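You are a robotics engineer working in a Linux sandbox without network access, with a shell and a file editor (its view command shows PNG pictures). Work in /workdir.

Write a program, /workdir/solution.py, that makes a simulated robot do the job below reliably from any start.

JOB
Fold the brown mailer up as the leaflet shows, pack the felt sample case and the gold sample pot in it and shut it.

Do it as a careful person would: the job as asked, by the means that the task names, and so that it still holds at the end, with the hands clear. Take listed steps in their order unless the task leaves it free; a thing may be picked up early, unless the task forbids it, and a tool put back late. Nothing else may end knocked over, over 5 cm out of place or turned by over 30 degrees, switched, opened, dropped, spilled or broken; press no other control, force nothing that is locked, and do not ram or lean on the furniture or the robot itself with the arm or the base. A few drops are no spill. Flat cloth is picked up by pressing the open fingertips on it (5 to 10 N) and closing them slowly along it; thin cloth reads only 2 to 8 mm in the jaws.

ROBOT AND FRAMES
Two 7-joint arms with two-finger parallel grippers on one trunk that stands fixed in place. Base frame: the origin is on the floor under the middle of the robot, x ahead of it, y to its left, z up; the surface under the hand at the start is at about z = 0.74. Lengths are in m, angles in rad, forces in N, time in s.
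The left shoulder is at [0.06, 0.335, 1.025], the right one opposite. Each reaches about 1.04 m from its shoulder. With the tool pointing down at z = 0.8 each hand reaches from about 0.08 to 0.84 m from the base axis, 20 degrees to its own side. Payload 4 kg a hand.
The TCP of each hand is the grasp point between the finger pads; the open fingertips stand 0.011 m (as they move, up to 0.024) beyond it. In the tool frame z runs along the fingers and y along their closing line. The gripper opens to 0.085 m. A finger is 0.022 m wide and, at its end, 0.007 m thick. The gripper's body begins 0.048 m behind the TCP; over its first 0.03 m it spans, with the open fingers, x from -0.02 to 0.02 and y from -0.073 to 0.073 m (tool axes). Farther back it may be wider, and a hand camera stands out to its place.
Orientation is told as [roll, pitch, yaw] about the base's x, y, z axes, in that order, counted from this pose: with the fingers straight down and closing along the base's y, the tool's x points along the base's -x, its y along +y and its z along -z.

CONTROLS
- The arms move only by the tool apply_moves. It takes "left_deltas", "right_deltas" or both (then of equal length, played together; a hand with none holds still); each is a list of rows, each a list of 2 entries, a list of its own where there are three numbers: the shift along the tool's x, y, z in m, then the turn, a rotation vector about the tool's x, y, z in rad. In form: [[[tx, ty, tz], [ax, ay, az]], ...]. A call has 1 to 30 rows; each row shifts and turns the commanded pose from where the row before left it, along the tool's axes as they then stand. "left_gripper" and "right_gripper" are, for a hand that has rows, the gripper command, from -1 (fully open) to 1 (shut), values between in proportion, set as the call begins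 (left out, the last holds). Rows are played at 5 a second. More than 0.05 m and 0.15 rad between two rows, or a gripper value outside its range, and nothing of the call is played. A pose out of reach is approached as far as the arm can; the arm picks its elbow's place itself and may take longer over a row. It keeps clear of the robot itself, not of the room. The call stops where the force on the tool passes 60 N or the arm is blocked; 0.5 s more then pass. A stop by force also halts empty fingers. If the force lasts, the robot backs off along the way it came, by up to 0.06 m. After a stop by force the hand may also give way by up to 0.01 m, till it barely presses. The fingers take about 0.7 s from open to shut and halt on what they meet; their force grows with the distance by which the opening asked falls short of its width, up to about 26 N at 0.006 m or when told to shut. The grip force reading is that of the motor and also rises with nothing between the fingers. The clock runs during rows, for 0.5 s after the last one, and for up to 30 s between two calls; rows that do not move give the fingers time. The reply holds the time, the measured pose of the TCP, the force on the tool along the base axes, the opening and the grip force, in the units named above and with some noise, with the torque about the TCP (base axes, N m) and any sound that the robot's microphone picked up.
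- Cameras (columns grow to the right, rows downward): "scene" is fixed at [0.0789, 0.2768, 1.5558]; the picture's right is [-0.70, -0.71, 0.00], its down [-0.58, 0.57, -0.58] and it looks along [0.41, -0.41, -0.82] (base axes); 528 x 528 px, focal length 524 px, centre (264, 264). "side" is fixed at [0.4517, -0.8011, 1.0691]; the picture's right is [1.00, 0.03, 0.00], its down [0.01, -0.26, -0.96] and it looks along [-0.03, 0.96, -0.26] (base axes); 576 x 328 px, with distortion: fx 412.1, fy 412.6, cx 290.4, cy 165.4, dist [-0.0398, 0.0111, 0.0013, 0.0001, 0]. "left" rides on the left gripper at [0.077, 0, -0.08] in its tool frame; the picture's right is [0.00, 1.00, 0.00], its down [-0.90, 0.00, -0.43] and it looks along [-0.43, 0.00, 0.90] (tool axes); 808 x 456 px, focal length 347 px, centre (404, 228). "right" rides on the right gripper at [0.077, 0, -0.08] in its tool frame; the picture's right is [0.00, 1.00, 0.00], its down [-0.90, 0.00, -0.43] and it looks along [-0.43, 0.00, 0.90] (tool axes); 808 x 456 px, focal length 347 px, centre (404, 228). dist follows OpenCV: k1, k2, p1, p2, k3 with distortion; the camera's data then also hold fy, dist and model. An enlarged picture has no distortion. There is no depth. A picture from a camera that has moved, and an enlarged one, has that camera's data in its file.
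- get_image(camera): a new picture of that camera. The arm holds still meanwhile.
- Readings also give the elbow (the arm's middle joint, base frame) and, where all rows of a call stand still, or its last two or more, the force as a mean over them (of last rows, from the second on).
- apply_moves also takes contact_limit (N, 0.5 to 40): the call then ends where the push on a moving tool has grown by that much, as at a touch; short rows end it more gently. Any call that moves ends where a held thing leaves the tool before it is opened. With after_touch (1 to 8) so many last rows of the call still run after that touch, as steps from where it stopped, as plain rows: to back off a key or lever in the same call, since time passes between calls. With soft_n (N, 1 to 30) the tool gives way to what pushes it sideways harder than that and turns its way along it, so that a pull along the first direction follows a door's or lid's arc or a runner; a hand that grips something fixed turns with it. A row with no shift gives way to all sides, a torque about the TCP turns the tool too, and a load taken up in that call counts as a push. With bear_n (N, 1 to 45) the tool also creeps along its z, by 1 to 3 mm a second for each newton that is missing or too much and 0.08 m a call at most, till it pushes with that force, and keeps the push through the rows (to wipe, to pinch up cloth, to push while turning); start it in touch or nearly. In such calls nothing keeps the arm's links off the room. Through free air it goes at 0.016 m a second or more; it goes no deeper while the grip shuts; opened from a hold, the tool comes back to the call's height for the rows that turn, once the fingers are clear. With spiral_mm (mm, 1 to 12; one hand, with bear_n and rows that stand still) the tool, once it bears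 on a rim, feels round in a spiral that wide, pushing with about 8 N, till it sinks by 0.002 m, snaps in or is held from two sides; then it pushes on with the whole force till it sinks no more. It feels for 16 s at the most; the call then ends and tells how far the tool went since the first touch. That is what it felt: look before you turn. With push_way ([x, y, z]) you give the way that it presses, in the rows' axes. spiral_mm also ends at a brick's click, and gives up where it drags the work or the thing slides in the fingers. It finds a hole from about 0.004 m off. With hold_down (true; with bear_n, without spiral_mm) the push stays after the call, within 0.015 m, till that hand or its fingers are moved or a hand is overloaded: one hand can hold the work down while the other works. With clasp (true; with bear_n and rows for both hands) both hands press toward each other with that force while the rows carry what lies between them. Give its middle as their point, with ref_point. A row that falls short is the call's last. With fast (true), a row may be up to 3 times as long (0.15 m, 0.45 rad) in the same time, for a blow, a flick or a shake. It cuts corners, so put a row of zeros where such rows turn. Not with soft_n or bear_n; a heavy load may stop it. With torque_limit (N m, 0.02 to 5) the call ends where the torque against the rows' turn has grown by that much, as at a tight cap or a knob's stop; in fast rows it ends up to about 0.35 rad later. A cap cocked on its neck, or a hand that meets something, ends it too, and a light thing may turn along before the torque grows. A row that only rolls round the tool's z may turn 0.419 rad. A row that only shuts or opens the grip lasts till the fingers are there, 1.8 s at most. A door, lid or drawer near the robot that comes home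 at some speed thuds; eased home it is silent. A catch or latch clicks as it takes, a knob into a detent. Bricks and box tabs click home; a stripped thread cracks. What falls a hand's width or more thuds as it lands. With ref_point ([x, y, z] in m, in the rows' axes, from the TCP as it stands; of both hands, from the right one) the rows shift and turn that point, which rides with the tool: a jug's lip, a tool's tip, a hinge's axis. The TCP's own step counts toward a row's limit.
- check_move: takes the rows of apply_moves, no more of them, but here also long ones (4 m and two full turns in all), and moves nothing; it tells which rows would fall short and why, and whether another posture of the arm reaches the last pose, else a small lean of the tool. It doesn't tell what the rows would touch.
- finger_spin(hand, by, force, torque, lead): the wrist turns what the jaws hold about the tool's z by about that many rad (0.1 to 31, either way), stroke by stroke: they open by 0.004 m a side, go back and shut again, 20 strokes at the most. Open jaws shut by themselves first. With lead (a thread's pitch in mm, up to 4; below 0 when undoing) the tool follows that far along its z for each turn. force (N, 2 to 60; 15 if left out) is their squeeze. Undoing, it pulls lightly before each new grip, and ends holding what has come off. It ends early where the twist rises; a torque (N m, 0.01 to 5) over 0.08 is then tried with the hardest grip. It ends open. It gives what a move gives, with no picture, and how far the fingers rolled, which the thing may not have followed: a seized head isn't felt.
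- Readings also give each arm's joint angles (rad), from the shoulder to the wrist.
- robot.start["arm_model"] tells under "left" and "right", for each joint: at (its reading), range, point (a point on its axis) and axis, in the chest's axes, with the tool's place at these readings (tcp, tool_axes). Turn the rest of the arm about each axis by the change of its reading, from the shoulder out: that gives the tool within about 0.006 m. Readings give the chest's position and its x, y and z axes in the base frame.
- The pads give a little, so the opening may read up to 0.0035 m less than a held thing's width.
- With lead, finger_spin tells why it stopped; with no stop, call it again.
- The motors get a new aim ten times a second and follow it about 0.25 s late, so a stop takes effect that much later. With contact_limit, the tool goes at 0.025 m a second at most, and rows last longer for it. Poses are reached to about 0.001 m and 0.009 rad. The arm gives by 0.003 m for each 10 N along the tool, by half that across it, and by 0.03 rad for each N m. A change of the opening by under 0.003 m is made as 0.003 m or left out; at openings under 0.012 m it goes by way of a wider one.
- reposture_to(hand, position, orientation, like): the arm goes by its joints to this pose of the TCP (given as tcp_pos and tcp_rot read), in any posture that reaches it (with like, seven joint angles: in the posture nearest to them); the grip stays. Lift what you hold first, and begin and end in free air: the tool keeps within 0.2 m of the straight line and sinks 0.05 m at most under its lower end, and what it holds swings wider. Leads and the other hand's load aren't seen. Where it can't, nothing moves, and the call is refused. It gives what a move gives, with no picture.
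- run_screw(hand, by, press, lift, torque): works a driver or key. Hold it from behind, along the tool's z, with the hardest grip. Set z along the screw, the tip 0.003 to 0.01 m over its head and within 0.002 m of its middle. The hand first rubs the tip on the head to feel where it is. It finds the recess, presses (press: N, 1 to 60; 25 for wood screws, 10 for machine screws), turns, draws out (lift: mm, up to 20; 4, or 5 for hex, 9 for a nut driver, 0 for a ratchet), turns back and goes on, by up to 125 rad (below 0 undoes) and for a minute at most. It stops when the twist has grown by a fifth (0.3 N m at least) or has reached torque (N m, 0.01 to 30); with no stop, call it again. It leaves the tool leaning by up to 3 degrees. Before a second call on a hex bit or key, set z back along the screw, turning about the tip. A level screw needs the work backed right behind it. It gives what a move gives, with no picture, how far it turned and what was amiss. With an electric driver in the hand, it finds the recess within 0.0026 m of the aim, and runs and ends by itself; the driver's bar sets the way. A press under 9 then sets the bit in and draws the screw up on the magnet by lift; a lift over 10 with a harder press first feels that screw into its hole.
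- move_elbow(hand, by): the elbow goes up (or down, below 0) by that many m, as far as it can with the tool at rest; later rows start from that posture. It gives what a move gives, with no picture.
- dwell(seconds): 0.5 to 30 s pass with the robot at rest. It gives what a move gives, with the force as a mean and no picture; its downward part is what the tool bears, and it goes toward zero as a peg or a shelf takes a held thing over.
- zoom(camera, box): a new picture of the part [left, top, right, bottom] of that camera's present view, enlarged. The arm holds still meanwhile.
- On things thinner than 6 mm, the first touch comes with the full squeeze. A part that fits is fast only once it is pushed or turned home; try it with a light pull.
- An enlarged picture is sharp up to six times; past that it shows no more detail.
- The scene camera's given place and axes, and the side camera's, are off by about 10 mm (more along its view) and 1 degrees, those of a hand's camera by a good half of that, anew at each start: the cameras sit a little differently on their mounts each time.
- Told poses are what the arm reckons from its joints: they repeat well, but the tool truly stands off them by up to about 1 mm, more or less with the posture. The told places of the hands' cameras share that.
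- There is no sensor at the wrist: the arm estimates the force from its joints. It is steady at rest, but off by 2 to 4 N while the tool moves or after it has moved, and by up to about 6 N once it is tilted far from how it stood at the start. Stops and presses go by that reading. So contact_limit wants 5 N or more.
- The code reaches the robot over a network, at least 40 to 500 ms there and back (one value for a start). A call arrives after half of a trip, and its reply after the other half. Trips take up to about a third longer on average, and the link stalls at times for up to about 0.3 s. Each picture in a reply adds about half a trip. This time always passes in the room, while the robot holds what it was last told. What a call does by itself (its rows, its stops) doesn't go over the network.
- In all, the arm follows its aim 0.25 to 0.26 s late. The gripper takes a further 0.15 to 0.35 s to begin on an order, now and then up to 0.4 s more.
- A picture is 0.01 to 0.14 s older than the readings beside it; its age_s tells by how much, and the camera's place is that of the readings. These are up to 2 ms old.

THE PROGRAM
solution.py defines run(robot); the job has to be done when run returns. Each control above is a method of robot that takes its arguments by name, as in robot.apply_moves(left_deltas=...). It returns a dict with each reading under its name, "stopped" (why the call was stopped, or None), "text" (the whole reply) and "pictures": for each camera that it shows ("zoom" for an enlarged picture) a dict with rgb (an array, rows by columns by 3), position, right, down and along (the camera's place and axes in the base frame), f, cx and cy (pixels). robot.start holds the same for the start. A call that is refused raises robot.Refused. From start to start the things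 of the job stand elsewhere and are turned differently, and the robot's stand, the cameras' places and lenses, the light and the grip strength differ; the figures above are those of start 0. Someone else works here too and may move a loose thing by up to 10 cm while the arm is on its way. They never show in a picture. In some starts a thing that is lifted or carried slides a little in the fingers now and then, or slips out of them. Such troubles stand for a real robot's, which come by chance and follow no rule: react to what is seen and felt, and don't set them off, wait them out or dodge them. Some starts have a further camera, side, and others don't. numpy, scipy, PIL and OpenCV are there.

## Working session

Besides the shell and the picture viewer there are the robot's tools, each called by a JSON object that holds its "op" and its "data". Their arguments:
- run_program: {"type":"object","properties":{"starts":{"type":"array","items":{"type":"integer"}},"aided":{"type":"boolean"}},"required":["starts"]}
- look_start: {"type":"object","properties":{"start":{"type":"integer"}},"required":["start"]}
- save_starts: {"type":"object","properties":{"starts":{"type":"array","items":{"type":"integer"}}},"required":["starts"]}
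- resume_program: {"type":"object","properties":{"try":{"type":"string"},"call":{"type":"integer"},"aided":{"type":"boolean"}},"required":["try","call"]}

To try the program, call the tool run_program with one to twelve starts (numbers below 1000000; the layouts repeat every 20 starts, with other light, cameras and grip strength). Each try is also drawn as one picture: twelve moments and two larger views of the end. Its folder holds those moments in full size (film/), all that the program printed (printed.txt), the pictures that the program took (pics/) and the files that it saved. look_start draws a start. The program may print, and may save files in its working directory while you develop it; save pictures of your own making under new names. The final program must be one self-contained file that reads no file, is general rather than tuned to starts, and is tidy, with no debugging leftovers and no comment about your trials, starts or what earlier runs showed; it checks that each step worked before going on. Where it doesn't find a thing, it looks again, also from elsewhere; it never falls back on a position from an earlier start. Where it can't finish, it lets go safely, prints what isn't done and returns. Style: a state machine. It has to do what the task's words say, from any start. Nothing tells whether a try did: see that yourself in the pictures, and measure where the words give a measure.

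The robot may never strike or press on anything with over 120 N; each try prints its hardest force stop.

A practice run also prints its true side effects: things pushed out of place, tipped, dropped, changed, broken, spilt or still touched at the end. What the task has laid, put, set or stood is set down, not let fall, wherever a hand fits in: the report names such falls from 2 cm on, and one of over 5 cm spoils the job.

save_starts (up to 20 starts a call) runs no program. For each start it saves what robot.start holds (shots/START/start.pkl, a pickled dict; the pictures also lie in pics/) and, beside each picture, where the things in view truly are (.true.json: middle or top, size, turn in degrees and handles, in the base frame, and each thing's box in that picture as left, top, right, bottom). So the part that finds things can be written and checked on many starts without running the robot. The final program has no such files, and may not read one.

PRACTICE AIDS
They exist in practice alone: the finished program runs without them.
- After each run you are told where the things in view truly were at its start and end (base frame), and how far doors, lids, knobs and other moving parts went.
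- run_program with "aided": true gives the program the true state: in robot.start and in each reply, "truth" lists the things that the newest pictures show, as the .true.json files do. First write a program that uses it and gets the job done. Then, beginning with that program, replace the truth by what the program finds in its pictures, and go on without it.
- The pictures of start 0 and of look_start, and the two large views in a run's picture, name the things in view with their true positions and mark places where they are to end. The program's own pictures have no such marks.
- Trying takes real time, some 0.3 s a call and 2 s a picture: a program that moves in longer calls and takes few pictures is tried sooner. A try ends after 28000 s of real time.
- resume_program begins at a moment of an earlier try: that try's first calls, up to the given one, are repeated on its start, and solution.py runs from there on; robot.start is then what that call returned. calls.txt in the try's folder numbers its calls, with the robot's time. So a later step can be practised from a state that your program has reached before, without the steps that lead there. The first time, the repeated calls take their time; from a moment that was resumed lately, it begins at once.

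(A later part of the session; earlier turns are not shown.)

```bash
cd /workdir && cat dev/fold.py
```

```text
# ---------------------------------------------------------------- folding
# The mailer's frame: x along the front wall, y toward the lid, z up from the table (mm).

CARD = 2.8
HALF_X, HALF_Y, WALL, LID = 93.2, 56.5, 59.2, 109.3
FRONT, INWARD, BACK, OUTWARD = -90, -180, -270, -360      # where a hand's camera stands
AT_FRONT = (115, -75, 160), FRONT, (0, 0)                 # stations: fingertips, spin and lean of a waiting hand
AT_BACK = (175, -55, 150), BACK, (14, -18)
BESIDE = (195, 0, 150), OUTWARD, (14, 0)
ABOVE = (190, 0, 250), OUTWARD, (15, 0)
UNFLIP_AT, UNFLIP_LEAN = (215, -60, 150), (8, -22)        # where a wrist is nearly straight and has room to swing
SIDE_X, SIDE_WIDTH = 89.8, 9.6                            # the middle and the thickness of a finished side wall
PUSHES = 9.5, 12, 14.5                                    # how far a pad is pushed into a flap's edge
TUCK_IN = 101                                             # from the lid's hinge to the finger that steers the tuck flap
OVERSHOOT = np.array([0.25, 0.25, 0.5])


class Flap:
    """A panel that lies flat beyond a crease: a point of the crease, the way out, its length."""

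    def __init__(self, crease, outward, length=0.0):
        self.crease, self.outward, self.length = np.array(crease, float), np.array(outward, float), length

    def point(self, angle, radius, below=CARD / 2):
        """A point of its underside when it is raised by this angle."""
        out = radius * cos(angle) + below * sin(angle)
        return np.array([*(self.crease + out * self.outward), CARD / 2 + radius * sin(angle) - below * cos(angle)])


class Folder:
    """The moves that fold the mailer."""

    def __init__(self, arms):
        self.arms = arms
        self.frame, self.holder, self.held, self.clamper = None, None, None, None

    def note(self, tag):
        pass

    def at(self, hand, *where, **more):
        return hand.place(self.frame, *where, **more)

    def park(self, stations, frame=None):
        """Takes hands to stations at their sides of the mailer, from where their cameras see it."""
        def pose(hand, station, spin=None):
            return hand.place(frame, station[0], spin or station[1], station[2], width=0)
        frame, opened = frame or self.frame, [hand for hand, at in stations.items() if at[1] == OUTWARD]
        for hand in stations:
            self.release(hand)
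            self.unflip(hand)
        stations = {hand: at for hand, at in stations.items() if abs(hand.aim - pose(hand, at)).max() > 12}
        for hand, station in stations.items():
            spin = hand.spin_in(frame)
            if (station is AT_FRONT) != (spin > -135):
                self.arms.travel({hand: pose(hand, AT_FRONT, spin)})
                if self.unflip(hand):
                    self.arms.travel({hand: pose(hand, AT_FRONT, spin)})
            if station is not AT_FRONT and spin > -135:
                self.arms.travel({hand: [pose(hand, AT_FRONT, BACK), pose(hand, AT_BACK)]})
                if hand is self.arms.left:
                    self.arms.reposture(hand)
        self.arms.travel({hand: pose(hand, station) for hand, station in stations.items()})
        for hand, station in stations.items():
            if self.unflip(hand):
                self.arms.travel({hand: pose(hand, station)})
        self.arms.move({}, {hand: OPEN for hand in opened if hand.width < OPEN})

    def unflip(self, hand):
        """A wrist that has been straight may come back flipped, and can't roll then. Turns it back; tells if it had to."""
        if not hand.flipped():
            return False
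        frame = square_frame(max(self.frame.origin[0], 450), self.frame.origin[1])
        pose = hand.place(frame, UNFLIP_AT, hand.spin_in(frame), UNFLIP_LEAN, width=0)
        self.arms.travel({hand: [pose + [0, 0, max(0, hand.aim[2] - pose[2]), 0, 0, 0], pose]})
        self.arms.reposture(hand)
        return True

    def hold(self, hand, spot, spin, lean, width, force=32):
        """Presses the blank on the table with the fingertips. If it has slid under them, they are set anew."""
        place = self.frame.world((hand.side * spot[0], spot[1], 0))
        if self.holder is hand and np.linalg.norm(place - self.held[0]) < 4:
            return
        self.release(hand)
        above = self.at(hand, (spot[0], spot[1] + 1.2 * min(lean[1], 0), 95), spin, lean, width=width)
        self.arms.travel({hand: [above, self.at(hand, (*spot, 16), spin, lean, width=width)]}, {hand: width})
        if not self.arms.touch(hand, 25) or hand.pose[2] > self.at(hand, (*spot, 9), spin, lean)[2] + width / 2 * sin(abs(lean[1])):
            raise Trouble("the holding hand does not find the blank")
        self.holder, self.held = hand, (place, above)
        self.arms.bear(hand, force)

    def hold_base(self, hand, spot=(25, -10), lean=(12, -3)):
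        self.hold(hand, spot, FRONT, lean, 0)

    def release(self, hand):
        """Takes a hand off the mailer, if it holds it."""
        if self.holder is hand:
            self.holder = None
            self.arms.ease_off(hand, 45)
            self.arms.travel({hand: self.held[1]})
        if self.clamper is hand:
            self.clamper = None
            self.unclamp(hand)

    def slide(self, goal, pairs):
        """Both hands press a fingertip on the blank and take it toward the goal. It lags, so they overshoot."""
        def pose(hand, frame, z):
            x, y, _ = frame.world((*spots[hand], 0))
            return hand.place(square_frame(x, y), (0, 0, z), OUTWARD, (6, np.interp(x, (230, 330), (16, 0))), width=0)
        start, hands = self.frame.pose, self.arms.hands
        way = (goal.pose - start) * (1 + OVERSHOOT) * min(1, 45 / max(abs(goal.yaw - start[2]), 1))
        frames = [table_frame(start + way * [min(1, 2 * t), min(1, 2 * t), t]) for t in np.linspace(0, 1, 7)[1:]]
        ends = max((pair[::k] for pair in pairs for k in (1, -1)), key=lambda pair: np.subtract(*pair) @ frames[2].axes[1, :2])
        spots, heights = dict(zip(hands, ends)), {}
        self.arms.travel({h: [pose(h, self.frame, z) for z in (110, 14)] for h in hands}, {h: 0 for h in hands})
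        for hand in hands:
            if not self.arms.touch(hand):
                raise Trouble("a fingertip does not find the blank")
            heights[hand] = hand.pose[2] - pose(hand, self.frame, 0)[2]
        self.arms.move({h: pose(h, self.frame, heights[h] - 5) for h in hands}, step=5)
        self.arms.move({h: [pose(h, frame, heights[h] - 5) for frame in frames] for h in hands}, step=14)
        self.arms.move({h: h.shifted(z=12) for h in hands})
        self.arms.travel({h: h.shifted(z=120) for h in hands}, {h: 60 for h in hands})
        self.frame = table_frame(start + way / (1 + OVERSHOOT))

    def lift(self, hand, flap, spin, push):
        """Presses a finger pad against the flap's edge and swings the edge off the table."""
        def pose(a, radius):
            return self.at(hand, flap.point(a, radius), spin, 4 * flap.outward, (*(OPEN / 2 * flap.outward), 0), width=OPEN)
        start = pose(0, flap.length + 7)
        self.arms.travel({hand: [start + [0, 0, z, 0, 0, 0] for z in (75, 12)]}, {hand: OPEN})
        if self.arms.touch(hand):
            level = hand.aim[2] - 0.5 - start[2]
        else:
            level = self.feel_level(hand, start, pose(0, 10)) - 1
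        if level > 6:
            raise Trouble("the fingers meet something above the table")
        level = np.array([0, 0, level, 0, 0, 0])
        arc = [pose(a, flap.length - push * min(1, 0.5 + a / 16)) + level for a in (0, 2, 5, 8, 14, *np.linspace(22, 68, 6))]
        self.arms.move({hand: [start + level] + arc}, step=7)
        self.note("lifted")
        self.arms.move({hand: [pose(a, flap.length + 8) for a in (60, 45)]}, step=20)

    def feel_level(self, hand, off_table, on_card):
        """Where a flap overhangs the table's edge, the table's level is felt on the card instead."""
        up = np.array([0, 0, 1, 0, 0, 0])
        self.arms.travel({hand: [off_table + 45 * up, on_card + 45 * up, on_card + 12 * up]})
        if not self.arms.touch(hand):
            raise Trouble("the fingers do not find the card")
        level = hand.aim[2] - on_card[2] - CARD
        self.arms.travel({hand: [on_card + 45 * up, off_table + 45 * up, off_table + 10 * up]})
        return level

    def crease(self, hand, pose, start):
        """Pushes a wall nearly flat on the base, so that it springs back to upright."""
        self.arms.move({hand: [pose(a) for a in (*range(start, 151, 15), 163)]}, step=12)
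        self.arms.press_to(hand, pose(163))
        self.note("creased")
        self.arms.move({hand: [pose(a) for a in (140, 115, 90, 70)]}, step=20)

    def loosen_front(self, hand, push):
        self.lift(hand, Flap((28, -HALF_Y), (0, -1), 58.6), OUTWARD, push)
        self.arms.move({hand: hand.shifted(z=45)})

    def take_flap(self, hand, flap, spin, grip, push):
        """Sets a flap ajar, brings one finger under it, sets it upright and pinches it. Tells whether it holds it."""
        def pose(out, z):
            return self.at(hand, (*(flap.crease + out * flap.outward), z), spin, 12 * flap.outward, (*(30 * flap.outward), 0), width=60)
        self.lift(hand, flap, spin, push)
        self.arms.move({hand: [pose(flap.length + 9, 45), pose(flap.length + 4, 6)]}, {hand: 60})
        self.arms.move({hand: [pose(flap.length - 13, 14), pose(flap.length - 24, 20)]}, step=8)
        self.arms.move({hand: [grip] * 2}, {hand: 0}, step=5)
        self.note("pinched")
        if hand.pinches() and np.linalg.norm(hand.force) < 17:
            return True
        self.arms.move({hand: [hand.aim] * 2 + [hand.shifted(z=70)]}, {hand: 40})
        return False

    def swing_lid(self, hand, holder, push):
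        """Swings the lid and the back wall over by the tuck flap, far enough to get behind them. Tells whether it did."""
        def grip(back, tip, pull=0):
            root = Flap((20, HALF_Y), (0, 1)).point(back, WALL + LID + pull, 0)
            return self.at(hand, root + [0, 22 * cos(back + tip), 22 * sin(back + tip)], OUTWARD,
                           (0, 90 - back - tip), width=CARD)
        self.arms.travel({hand: self.at(hand, (120, 210, 120), OUTWARD)})
        taken = self.take_flap(hand, Flap((20, HALF_Y + WALL + LID), (0, 1), 52.5), OUTWARD, grip(0, 78), push)
        if taken:
            self.hold_side(holder)
            self.arms.move({hand: [grip(b, 78 - 0.8 * b, min(b / 15, 3)) for b in range(10, 131, 10)]}, step=25)
            self.note("swung")
            self.arms.move({hand: [grip(b, 0.6 * (85 - b), 0) for b in (115, 100, 80, 64)]}, step=25)
            self.arms.move({}, {hand: 40})
        self.arms.travel({hand: [hand.drawn_back(60), self.at(hand, (200, 130, 230), OUTWARD, (10, 0))]})
        return taken

    def hold_side(self, hand):
        self.hold(hand, (185, 0), OUTWARD, (14, 0), 50)

    def back_wall(self, hand, top):
        """Gets behind the leaning lid, whose top edge is at this y and z, and creases the back wall."""
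        def pose(at, lean):
            return self.at(hand, at, BACK, (0, lean), (0, -11, 0), width=0)
        flap = Flap((-10, HALF_Y), (0, 1))
        self.arms.move({hand: [pose((60, top[0] + 30, 260), 5), pose((0, top[0] + 31, max(top[1] - 128, 40)), 15),
                               pose((-10, 135, 36), 30)]}, {hand: 0})
        self.note("behind")
        self.crease(hand, lambda a: pose(flap.point(a, 48), np.interp(a, (90, 150), (28, 10))), 60)
        self.arms.travel({hand: [pose((0, 130, 60), 25), pose((215, 125, 120), 10), self.at(hand, (225, 0, 150), BACK, width=0)]})

    def front_wall(self, hand):
        def pose(at):
            return self.at(hand, at, OUTWARD, (10, -6), (0, 6.7, 0), width=0)
        flap = Flap((32, -HALF_Y), (0, -1), 58.6)
        self.arms.travel({hand: [pose((60, -132, 95)), pose((32, -128, 8))]}, {hand: 0})
        self.note("behind")
        self.arms.move({hand: pose((32, -108, 8))}, step=12)
        self.crease(hand, lambda a: pose(flap.point(a, 48)), 30)
        self.arms.travel({hand: pose((32, -100, 95))})

    def sweep_ear(self, hand, way, spin, low, angles, outward, backward):
        """Sweeps an ear inward, pushing low and sliding upward, so that its wall does not tip over."""
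        self.arms.move({hand: [
            self.at(hand, (90 + 38 * cos(a), way * (HALF_Y - 38 * sin(a)), low + np.interp(a, (0, 120), (0, 12))), spin,
                    (np.interp(a, angles, outward), np.interp(a, angles, backward)), width=0)
            for a in range(-75, 121, 15)]}, step=15)
        self.note("ear")

    def back_ear(self, hand):
        def pose(at, lean):
            return self.at(hand, at, OUTWARD, lean, width=0)
        self.arms.travel({hand: [pose((150, -70, 95), (15, 0)), pose((165, 10, 50), (30, 0)), pose((152, 112, 16), (30, 14)),
                                 pose((98, 116, 11), (12, 24))]}, {hand: 0})
        self.sweep_ear(hand, 1, OUTWARD, 11, (-75, -40, -15, 10, 45, 90), (10, 16, 27, 32, 34, 36), (24, 24, 16, 4, -10, -22))
        self.arms.move({hand: [pose((100, 10, 23), (36, -22)), pose((160, -20, 70), (10, -10))]})

    def front_ear(self, hand):
        def pose(at, lean):
            return self.at(hand, at, BACK, lean, width=0)
        self.arms.travel({hand: [pose((160, -60, 95), (8, -10)), pose((110, -118, 95), (6, -6)), pose((94, -114, 9), (6, -8))]}, {hand: 0})
        self.sweep_ear(hand, -1, BACK, 7, (-45, 0, 90), (6, 12, 22), (-8, -10, -16))
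        self.arms.move({hand: [pose((100, -12, 19), (20, -16)), pose((160, -20, 70), (8, -12))]})

    def flatten_side(self, hand):
        """Presses a half-raised side wall back on the table."""
        path = [self.at(hand, (x, -12, z), BACK, (10, -8), width=0) for x, z in ((130, 125), (135, 60), (148, 20), (150, 7))]
        self.arms.travel({hand: path + path[-2::-1]}, {hand: 0}, step=20)

    def raise_side(self, hand, push):
        """Pulls the outer wall up by the inner one, clamps the narrow top strip and breaks its crease. Tells whether it did."""
        outer, inner = Flap((HALF_X, -12), (1, 0)), Flap((159.1, -12), (1, 0), 57.2)

        def grip(angle, radius, up, lean=0, inward=0):
            at = outer.point(angle, radius, 0) + up * np.array([sin(lean), 0, cos(lean)]) - [inward, 0, 0]
            return self.at(hand, at, BACK, (lean, np.interp(angle, (0, 45), (-4, -10))), width=CARD)
        if not self.take_flap(hand, inner, BACK, grip(0, 66, 27), push):
            return False
        self.arms.move({hand: [grip(a, 66, 27 - a / 25, max(0, a - 60) * 0.6) for a in range(15, 91, 15)]}, step=15)
        self.arms.move({hand: grip(90, 66, 20, 18)}, step=2)
        self.note("raised")
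        if hand.opening > 10:
            self.arms.move({hand: [hand.aim] * 2 + [grip(45, 66, 50)]}, {hand: 50}, step=12)
            raise Trouble("the outer wall does not come up")
        self.arms.move({hand: grip(90, 66, 22, 18, 8)}, {hand: 8}, step=4)
        self.arms.move({hand: [grip(90, 66, 9, 18, 6), grip(90, 59.1, 2.5, 6, 3.5)]}, step=6)
        self.arms.move({hand: [grip(90, 59.1, 2.5, 4)] * 4}, {hand: 0})
        self.note("regrip")
        self.arms.move({hand: [grip(a, 59.1, 2.5, -0.15 * (90 - a)) for a in range(78, 17, -12)]}, step=10)
        self.note("bent")
        self.arms.move({hand: [hand.aim] * 3}, {hand: 24})
        self.note("opened")
        self.arms.move({hand: [self.at(hand, (x, -12, z), BACK, (0, -10)) for x, z in ((134, 47), (121, 62), (103, 78))]}, step=12)
        self.note("pushed")
        self.arms.move({hand: [hand.shifted(z=60)]}, step=20)
        self.note("left")
        return True

    def prop_walls(self, hand):
        """Raising a side wall tips the front and back walls out by their ears. Pushes them upright again."""
        for way, lean, path in ((-1, 4, ((105, 95, 138), (68, 82, 50), (68, HALF_Y + 1, 50))),
                                (1, 0, ((135, -10, 200), (130, 115, 202), (55, 115, 202), (55, HALF_Y - 2, 202)))):
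            poses = [self.at(hand, (x, way * y, z), BACK, (12, way * lean), (0, -11 * way, 0), width=0) for x, y, z in path]
            self.arms.travel({hand: poses[:-1]}, {hand: 0})
            self.arms.move({hand: poses[-1]}, step=10)
            self.arms.travel({hand: poses[-2::-1]})
        self.note("propped")

    def roll_side(self, hand):
        """The inner finger rolls the inner wall over and down while the outer one backs the outer wall."""
        self.arms.move({hand: self.at(hand, (210, -12, 130), BACK, (18, 0), width=48)}, {hand: 48})
        self.note("outside")
        for inner, outer in (((186, 62), (231, 44)), ((150, 72), (193, 52)), ((112, 82), (154, 60)), ((78, 73), (120, 49)),
                             ((58, 66), (99, 42)), ((57, 56), (96, 42)), ((60, 38), (95.5, 34)), ((62, 22), (95.5, 22)),
                             ((72, 25), (95.5, 25)), ((82, 29), (95.5, 29))):
            self.astride(hand, inner, outer)
            if inner[0] in (186, 78, 60): self.note("roll")

    def astride(self, hand, inner, outer):
        """Puts one fingertip inside the side wall and one outside it, each at its (x, z)."""
        gap = np.subtract(outer, inner)
        width, (x, z) = np.hypot(*gap), np.add(inner, outer) / 2
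        lean = np.degrees(np.arctan2(-gap[1], gap[0]))
        tilt = min(0, -24 + 0.45 * lean + 0.2 * max(x - 90, 0))
        self.arms.move({hand: self.at(hand, (x, -19, z), BACK, (lean, tilt), width=width)}, {hand: width}, step=10)

    def seat_tabs(self, hand, helper):
        """One hand keeps the inner wall upright while the other presses the wall's top. Tells whether the tabs clicked."""
        def press(x, z):
            return self.at(helper, (-x, 28, z), FRONT, (np.interp(x, (-20, 70), (20, 50)), -14), (7, 0, -1), width=0)

        def cage(shut, z=29):
            pose = self.at(hand, (SIDE_X + (0 if shut else 1.5), -19, z), BACK, (0, -24), width=SIDE_WIDTH if shut else 14)
            self.arms.move({hand: [pose] * 3}, {hand: 0 if shut else 14})
        self.arms.clicks = 0
        for _ in range(3):
            cage(True)
            self.note("shut")
            if not SIDE_WIDTH + 3 < hand.opening < 26:
                break
            cage(True, 35)
            self.arms.move({}, {hand: 28})
        if hand.opening > SIDE_WIDTH + 3:
            self.unclamp(hand, 30 + hand.opening / 2)
            return False
        cage(False)
        self.holder = None
        self.arms.ease_off(helper, 45)
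        self.arms.travel({helper: [press(-20, 75), press(25, 84), press(65, 78), press(88.5, 73)]})
        self.arms.touch(helper, 14)
        top = helper.pose[2]
        for force in (22, 27, 32, 37, 37, 37, 37):
            latched = self.arms.clicks
            self.arms.bear(helper, 27 if latched else force)
            self.note("press")
            if helper.pose[2] < top - 14:
                break
            cage(True)
            cage(False)
            if latched:
                break
        cage(True)
        self.arms.ease_off(helper, max(10, top + 4 - helper.pose[2]))
        self.arms.travel({helper: [press(65, 76), press(25, 84), press(-20, 100)]})
        if not self.arms.clicks:
            self.hold_base(helper)
        self.unclamp(hand)
        return self.arms.clicks > 0

    def clamp(self, hand):
        """Holds the tray by a side wall."""
        def pose(x, z):
            return self.at(hand, (x, -16 - 0.5 * (z - 24), z), BACK, (0, -26), width=SIDE_WIDTH)
        if self.clamper is hand:
            return
        self.arms.travel({hand: [pose(130, 100), pose(SIDE_X, 85)]}, {hand: 34}, step=25)
        free = self.arms.move({hand: pose(SIDE_X, 24)}, step=5, contact_limit=10)
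        if free:
            self.arms.move({hand: [hand.aim] * 3}, {hand: 0})
        if not free or abs(hand.opening - SIDE_WIDTH) > 3.5:
            raise Trouble("the side wall is not between the fingers")
        self.clamper = hand

    def carry(self, hand, goal):
        """Takes the tray to another place."""
        self.clamp(hand)
        self.frame = goal
        self.arms.move({hand: self.at(hand, (SIDE_X, -16, 24), BACK, (0, -26), width=SIDE_WIDTH)}, step=12, swing=3)

    def unclamp(self, hand, width=30):
        self.arms.move({}, {hand: width})
        self.arms.travel({hand: [hand.drawn_back(70), self.at(hand, (160, -55, 120), BACK, (5, -15), width=0)]})

    def fold_wing(self, hand):
        """Sweeps a wing flat against the upright lid, so that it springs back to square."""
        def pose(angle, radius=38, up=0, push=0):
            lean = np.interp(angle, (0, 60, 110, 150), (28, 36, 36, 26)), np.interp(angle, (0, 45, 90, 150), (12, 4, -12, -20))
            z = np.interp(angle, (45, 130), (100, 116)) + up
            return self.at(hand, (82.1 + radius * cos(angle), HALF_Y + 2 + push - radius * sin(angle), z), BACK, lean, width=0)
        self.arms.travel({hand: [pose(10, 125, 40), pose(-30, 100), pose(-50, 50)]}, {hand: 0})
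        self.note("behind")
        self.arms.move({hand: [pose(a) for a in range(-45, 151, 15)] + [pose(165, 40, 0, 24)]}, step=14)
        self.note("flat")
        self.arms.move({hand: [pose(135, 42), pose(105, 46), pose(80, 62), pose(50, 130, 30)]}, step=20)
        self.note("wing")

    def fold_tuck(self, hand, tilt):
        """Pinches the tuck flap of a lid that tilts back so far, and bends it forward while the lid gives way."""
        def pose(back, lean, radius=16, width=CARD):
            at = (35, HALF_Y + 2 + LID * sin(back) - radius * sin(lean), 60.6 + LID * cos(back) + radius * cos(lean))
            spin, aslant = spin_and_lean(leaning((0, -lean)) @ leaning((12, 0)))
            return self.at(hand, at, OUTWARD + spin, aslant, width=width)
        self.arms.travel({hand: [self.at(hand, *ABOVE, width=0), pose(tilt, 8, 85, 60), pose(tilt, 8, 16, 60)]}, {hand: 60})
        self.arms.move({hand: [pose(tilt + 2, 8)] * 4}, {hand: 0})
        if not hand.pinches():
            raise Trouble("the tuck flap is not between the fingers")
        self.arms.move({hand: [pose(34 * t, 8 + 56 * t) for t in np.linspace(0.2, 1, 5)]}, step=12)
        self.note("tuck")
        self.arms.move({hand: [pose(22, 46), pose(8, 36)]}, step=20)
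        self.arms.move({}, {hand: 40})
        self.arms.travel({hand: [hand.drawn_back(30), pose(4, 15, 85, 40), self.at(hand, *ABOVE, width=0)]})

    def stop_pose(self, hand, at=(22, HALF_Y + CARD / 2, 48), lean=50):
        return self.at(hand, at, BACK, (lean, 12), (0, -11, 0), width=0)

    def back_stop(self, hand):
        """Sets the fingertips against the back wall, so that the tray can't slide away. Gives the way back."""
        way = [self.stop_pose(hand, *step) for step in (((165, 20, 110), 25), ((140, 85, 55), 36), ((35, 75, 48), 50))]
        self.arms.travel({hand: way + [self.stop_pose(hand)]}, {hand: 0}, step=30)
        return way[::-1]

    def shut_lid(self, hand, stop):
        """The front finger folds the tuck flap in and draws it down; the rear one follows on the lid."""
        def front(angle, radius, lean=0):
            at = -20, HALF_Y - radius * cos(angle), 60.6 + radius * sin(angle)
            return self.at(hand, at, OUTWARD, (0, lean), (0, -25, 0), width=50)

        def rear(y, z, lean=-3, width=OPEN):
            return self.at(hand, (-20, y, z), OUTWARD, (0, lean), (0, width / 2, 0), width=width)
        self.arms.travel({hand: [front(94, 205), front(97, 160)]}, {hand: 50})
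        self.arms.move({hand: [front(*way) for way in ((88, 134), (76, 124), (57, 124), (45, 122), (33, 112), (25, TUCK_IN))]}, step=8)
        self.note("closing")
        backward = np.r_[self.frame.axes[:, 1], 0, 0, 0]
        for _ in range(2):
            self.arms.press_to(hand, front(25, TUCK_IN) + backward * (backward @ (stop.pose - self.stop_pose(stop))), 14)
        self.note("bent")
        more = hand.aim - front(25, TUCK_IN)
        self.arms.move({hand: [front(angle, TUCK_IN + out, lean) + more for angle, out, lean in ((17, 0, -5), (9, 0, -9), (3, 3, -12))]}, step=6)
        self.note("closing")
        self.arms.move({hand: [rear(4, 72, -5, 62)] * 2}, {hand: 62})
        self.note("closing")
        self.arms.move({hand: [rear(3, 68)] * 2}, {hand: OPEN})
        self.arms.move({hand: rear(2, 60)}, step=4)
        self.note("pressed")
        self.arms.move({hand: rear(2, 75)}, step=3)
        self.arms.travel({hand: rear(2, 150)})

    def stand_lid_up(self, hand, holder, edge):
        """One hand holds a side wall down; the other pushes the lid back by the tuck flap's edge, at this y and z."""
        def hold(x, z):
            return self.at(holder, (x, -40, z), BACK, (45, -8), (6.7, 0, 0), width=0)

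        def push(angle, out=0):
            at = -25, HALF_Y - (radius + out) * sin(angle), 40 + radius * cos(angle)
            return self.at(hand, at, OUTWARD, (10, -10), (0, 6.7, 0), width=0)
        radius, start = np.hypot(*(edge - (HALF_Y, 60.6))), np.degrees(np.arctan2(HALF_Y - edge[0], edge[1] - 60.6))
        self.arms.travel({holder: [hold(150, 110), hold(91.5, 76)]}, {holder: 0}, step=25)
        if not self.arms.touch(holder):
            raise Trouble("the holding hand does not find the side wall")
        self.arms.bear(holder, 22)
        self.note("held")
        before = push(start) - np.r_[25 * self.frame.axes[:, 1], 0, 0, 0]
        self.arms.travel({hand: [np.r_[before[:2], hand.aim[2], before[3:]], before]}, {hand: 0})
        self.note("before")
        self.arms.move({hand: [push(angle) for angle in np.linspace(start, -16, 9)]}, step=14)
        self.note("back")
        self.arms.travel({hand: [push(0), push(25), push(25) + [0, 0, 80, 0, 0, 0], self.at(hand, *ABOVE, width=0)]}, step=25)
        self.arms.ease_off(holder, 20)
        self.arms.travel({holder: hold(150, 110)})

    def press_lid(self, hand):
        """Presses the lid's front edge down. Tells whether it got home."""
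        def pose(z):
            return self.at(hand, (0, -36, z), OUTWARD, width=0)
        self.arms.travel({hand: [pose(150), pose(88)]}, {hand: 0})
        self.arms.move({hand: pose(57)}, step=3, contact_limit=14)
        home = hand.pose[2] < pose(67)[2]
        self.note("home")
        self.arms.travel({hand: [pose(70), pose(150)]}, step=15)
        return home
```

```bash
cd /workdir && cat dev/motion.py
```

```text
import re
from functools import cached_property

import cv2
import numpy as np
from scipy.optimize import least_squares
from scipy.spatial.transform import Rotation

FINGERS_DOWN = np.diag([-1.0, 1.0, -1.0])
TABLE, OPEN = 740.0, 85.0
STIFFNESS = 2.1
ROLL = 18.0
ELBOW_IN = [1.1, 0.3, 0.7, 2.2, -0.3, 0.6]               # the left arm's joints with its elbow away from the room's wall
ELBOW_OUT, ELBOW_STOP = 355, 408                          # the y from which that elbow is raised, and at which it stops
SLANT, ELBOW_UP = 23, 290                                 # a hand that leans out this far draws it along: it is raised sooner
LAST_JOINT = 2.44                                         # with the hand's camera toward the robot


class Trouble(Exception):
    """A step did not go as it should."""


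def sin(a):
    return np.sin(np.radians(a))


def cos(a):
    return np.cos(np.radians(a))


def turn(vector_deg):
    return Rotation.from_rotvec(np.array(vector_deg, float), degrees=True).as_matrix()


def leaning(lean):
    """The rotation that tips an upright hand's wrist toward +x and +y by these angles."""
    return turn([-lean[1], lean[0], 0])


def tip_length(width):
    """How far the fingertips stand beyond the TCP at this opening."""
    return np.sqrt(57.5 ** 2 - (37 - (85.4 - width) / 2) ** 2) - 33


def tool_axes(pose):
    """A pose is x, y, z (mm), the bearing of the hand's camera and the hand's lean (degrees)."""
    return leaning(pose[4:6]) @ turn([0, 0, pose[3] + 180]) @ FINGERS_DOWN


def spin_and_lean(axes):
    """Splits a rotation into a turn about the vertical and a lean (degrees)."""
    up = axes[:, 2]
    lean = up[:2] * np.degrees(np.arctan2(np.hypot(*up[:2]), up[2])) / max(np.hypot(*up[:2]), 1e-9)
    level = leaning(lean).T @ axes
    return np.degrees(np.arctan2(level[1, 0], level[0, 0])), lean


class Frame:
    """A level frame on the table: origin (mm, base frame) and heading of its x axis."""

    def __init__(self, x, y, z, yaw):
        self.origin, self.yaw, self.pose = np.array([x, y, z], float), yaw, np.array([x, y, yaw], float)
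        self.axes = turn([0, 0, yaw])

    def world(self, points):
        return self.origin + np.asarray(points, float) @ self.axes.T

    def local(self, points):
        return (np.asarray(points, float) - self.origin) @ self.axes


def table_frame(pose):
    return Frame(pose[0], pose[1], TABLE, pose[2])


def square_frame(x, y):
    """A frame whose x axis points to the robot's right and whose y axis points away from it."""
    return Frame(x, y, TABLE, -90)


class Hand:
    """One gripper. Its moves are written for the right hand; the left one mirrors them."""

    def __init__(self, name):
        self.name, self.side = name, 1 if name == "right" else -1
        self.aim = np.array([0, 0, 0, -180.0, 0, 0])
        self.pose, self.force, self.joints = self.aim.copy(), np.zeros(3), np.zeros(7)
        self.width = self.opening = OPEN

    def read(self, reply):
        spin, lean = spin_and_lean(Rotation.from_euler("xyz", reply[self.name + "_tcp_rot"]).as_matrix())
        spin += 360 * round((self.aim[3] - spin + 180) / 360) - 180
        self.pose = np.array([*np.array(reply[self.name + "_tcp_pos"]) * 1000, spin, *lean])
        self.force = np.array(reply[self.name + "_ft_force"])
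        self.opening = reply[self.name + "_gripper_width"] * 1000
        self.joints = np.array(reply[self.name + "_joint angles"])

    def last_joint(self):
        """About where the last joint stands at the commanded spin, in the wrist's usual posture."""
        return LAST_JOINT + self.side * np.radians(self.aim[3] + 180)

    def flipped(self):
        return abs(self.joints[4]) > 1.6

    def place(self, frame, at, spin, lean=(0, 0), ref=(0, 0, 0), width=None):
        """The pose that puts the point `ref` (from between the fingertips, hand upright) at `at`."""
        flip = np.array([self.side, 1, 1])
        lean = np.array(lean) * flip[:2]
        spin = spin if self.side > 0 else -180 - spin
        reach = np.array(ref) * flip - [0, 0, tip_length(self.width if width is None else width)]
        tcp = frame.world(np.array(at) * flip - leaning(lean) @ reach)
        return np.array([*tcp, spin + frame.yaw, *(frame.axes[:2, :2] @ lean)])

    def shifted(self, x=0, y=0, z=0):
        return self.aim + [x, y, z, 0, 0, 0]

    @staticmethod
    def pushing(pose, force):
        """What to command so that a hand held at this pose pushes with this force (N, base axes)."""
        axes = tool_axes(pose)
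        return pose + [*(axes @ (axes.T @ force / [1.5, 1.5, 2.4])), 0, 0, 0]

    def spin_in(self, frame):
        spin = self.aim[3] - frame.yaw
        return spin if self.side > 0 else -180 - spin

    def tip_in(self, frame):
        return frame.local(self.aim[:3] + tip_length(self.width) * tool_axes(self.aim)[:, 2]) * [self.side, 1, 1]

    def pads(self):
        """The corners of the two finger pads, with a margin."""
        half, tip = self.opening / 2, tip_length(min(self.opening, OPEN))
        corners = np.array([(x, half + y, tip + z) for x in (-13, 13) for y in (-2.5, 10) for z in (3, -42)])
        return [self.pose[:3] + corners * (1, k, 1) @ tool_axes(self.pose).T for k in (1, -1)]

    def pinches(self):
        return self.width == 0 and self.opening > 1.3

    def drawn_back(self, by):
        return self.shifted(*(-by * tool_axes(self.aim)[:, 2]))


class Arms:
    """Plays paths of poses as rows and keeps track of what was commanded."""

    def __init__(self, robot):
        self.robot, self.clicks = robot, 0
        self.left, self.right = Hand("left"), Hand("right")
        self.hands = self.left, self.right
        self.take(robot.start if "left_tcp_pos" in robot.start else robot.dwell(seconds=0.5))
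        for hand in self.hands:
            hand.aim, hand.width = hand.pose, min(hand.opening, OPEN)
            hand.aim[3] += 360 * hand.side * round((hand.joints[6] - hand.last_joint()) / (2 * np.pi))

    def other(self, hand):
        return self.left if hand is self.right else self.right

    def take(self, reply):
        self.reply, self.elbow = reply, reply["left_elbow"][1] * 1000
        self.clicks += sum(line.count("click") for line in reply["text"].splitlines() if line.startswith("heard"))
        for hand in self.hands:
            hand.read(reply)

    @staticmethod
    def steps(start, poses, step, swing):
        path = []
        for pose in poses:
            change = pose - start
            angle = Rotation.from_matrix(tool_axes(start).T @ tool_axes(pose)).magnitude()
            angle = max(np.degrees(angle), abs(change[3]) + 0.3 * np.hypot(*change[4:]))
            only_rolls = not change[[0, 1, 2, 4, 5]].any()
            n = int(max(np.linalg.norm(change[:3]) / step, angle / (ROLL if only_rolls else swing))) + 1
            path += [start + change * (i + 1) / n for i in range(n)]
            start = pose
        return path

    def move(self, paths, widths=None, step=45.0, swing=7.5, **options):
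        """paths: hand -> pose or poses; widths: hand -> opening, set as the move begins.
        Tells whether it went all the way. The left elbow is watched: with a straight wrist it swings out fast."""
        widths = dict(widths or {})
        paths = {**{hand: hand.aim for hand in widths}, **paths}
        if not paths:
            return True
        paths = {h: self.steps(h.aim, np.reshape(p, (-1, 6)), step, swing) for h, p in paths.items()}
        count = max(len(path) for path in paths.values())
        for hand, width in widths.items():
            count = max(count, 1 + int(abs(width - hand.width) / 25))
        for path in paths.values():
            path += [path[-1]] * (count - len(path))
        elbow, watched = self.elbow, self.left in paths and not options
        done = min(count, self.safe_rows(paths[self.left]) if watched else 30)
        stop, text = self.play({hand: path[:done] for hand, path in paths.items()}, widths, options)
        short = [hand for hand in paths if f"{hand.name} hand out of reach" in text]
        for hand in self.hands if stop else short:
            miss, hand.aim = abs(hand.pose - hand.aim), hand.pose.copy()
            if not stop and miss.max() > 4:
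                raise Trouble(f"the {hand.name} hand does not reach")
        if stop and "left the tool" in stop:
            done = int(re.search(r"stopped in row (\d+)", text).group(1)) - 1
        elif stop and "contact_limit" in options and "passed its limit" not in stop and "blocked" not in stop:
            return False
        elif stop:
            raise Trouble(stop)
        if watched and self.elbow > max(ELBOW_UP if self.left.aim[5] > SLANT else ELBOW_OUT, elbow + 2):
            self.raise_elbow()
            if self.elbow > max(ELBOW_STOP, elbow + 2):
                raise Trouble("the left elbow gets too far out")
        return done == count or self.move({h: path[done:] for h, path in paths.items()}, None, step + 0.01, swing + 0.01, **options)

    def safe_rows(self, path):
        """How many rows the left hand may go before its elbow is looked at again."""
        rate = np.interp(abs(self.left.joints[5]), (0.6, 1.1), (22, 12))
        upright = next((k for k, pose in enumerate(path) if pose[5] > SLANT), 30)
        return int(np.clip((ELBOW_STOP - self.elbow) / rate, 2, min(upright + 4, 30)))

    def play(self, paths, widths, options):
        """One call. Gives why it was stopped, if it was, and its reply."""
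        call = dict(options)
        for hand, path in paths.items():
            call[hand.name + "_deltas"] = [
                [(tool_axes(a).T @ (b - a)[:3] / 1000).tolist(), Rotation.from_matrix(tool_axes(a).T @ tool_axes(b)).as_rotvec().tolist()]
                for a, b in zip([hand.aim] + path, path)]
        for hand, width in widths.items():
            call[hand.name + "_gripper"] = float(np.clip(1 - 2 * width / OPEN, -1, 1))
        reply = self.robot.apply_moves(**call)
        for hand, path in paths.items():
            hand.aim, hand.width = path[-1], widths.get(hand, hand.width)
        self.take(reply)
        return reply["stopped"], reply["text"]

    def touch(self, hand, depth=20.0, limit=6.0):
        """Lowers the hand till it touches; tells whether it did."""
        return not self.move({hand: hand.shifted(z=-depth)}, step=3.0, contact_limit=limit)

    def bear(self, hand, force, path=None, **options):
        """Presses straight down with this force, through the path and on after it."""
        way = (tool_axes(hand.aim).T @ [0, 0, -1]).tolist()
        self.move({hand: [hand.aim] * 3 if path is None else path}, bear_n=force, hold_down=True,
                  push_way=way, **options)

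    def press_to(self, hand, goal, limit=47.0):
        """Makes up for the arm's give till the hand is at the goal or pushes with the limit."""
        for _ in range(5):
            miss = (goal - hand.pose)[:3]
            room = (limit - np.linalg.norm(hand.force)) / STIFFNESS
            size = np.linalg.norm(miss)
            if size < 1.2 or room < 1.5:
                break
            self.move({hand: hand.shifted(*(miss * min(1.4, room / size)))}, step=4)
        return np.linalg.norm((goal - hand.pose)[:3])

    def ease_off(self, hand, by=35.0):
        """Takes a pressing hand up into free air, where its readings tell its commanded pose again."""
        self.travel({hand: hand.shifted(z=by)}, step=15)

    def travel(self, paths, widths=None, **options):
        """A move that ends in free air, where the readings tell the commanded pose again."""
        goals = {hand: np.reshape(poses, (-1, 6))[-1] for hand, poses in paths.items()}
        self.move(paths, widths, **options)
        for _ in range(2):
            missed = {hand: goal for hand, goal in goals.items() if np.linalg.norm((hand.pose - goal)[:3]) > 1.8}
            if not missed:
                return True
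            for hand in missed:
                hand.aim = hand.pose.copy()
            self.move(missed)
        return all(np.linalg.norm((hand.pose - goal)[:3]) < 4 for hand, goal in goals.items())

    def reposture(self, hand):
        """Turns a flipped wrist back and, where the spin allows it, swings the left elbow inward."""
        tuck = hand is self.left and hand.last_joint() < 1.2
        like = [*(ELBOW_IN if tuck else [*hand.joints[:4], 0, 0.5]), np.clip(hand.last_joint(), -2.8, 2.8)]
        self.take(self.robot.reposture_to(hand=hand.name, position=self.reply[hand.name + "_tcp_pos"],
                                          orientation=self.reply[hand.name + "_tcp_rot"], like=[float(q) for q in like]))
        hand.aim = hand.pose.copy()

    def raise_elbow(self):
        """Raises the left elbow as far as it goes, which keeps it off that wall where it can't swing in."""
        self.take(self.robot.move_elbow(hand="left", by=0.15))
```

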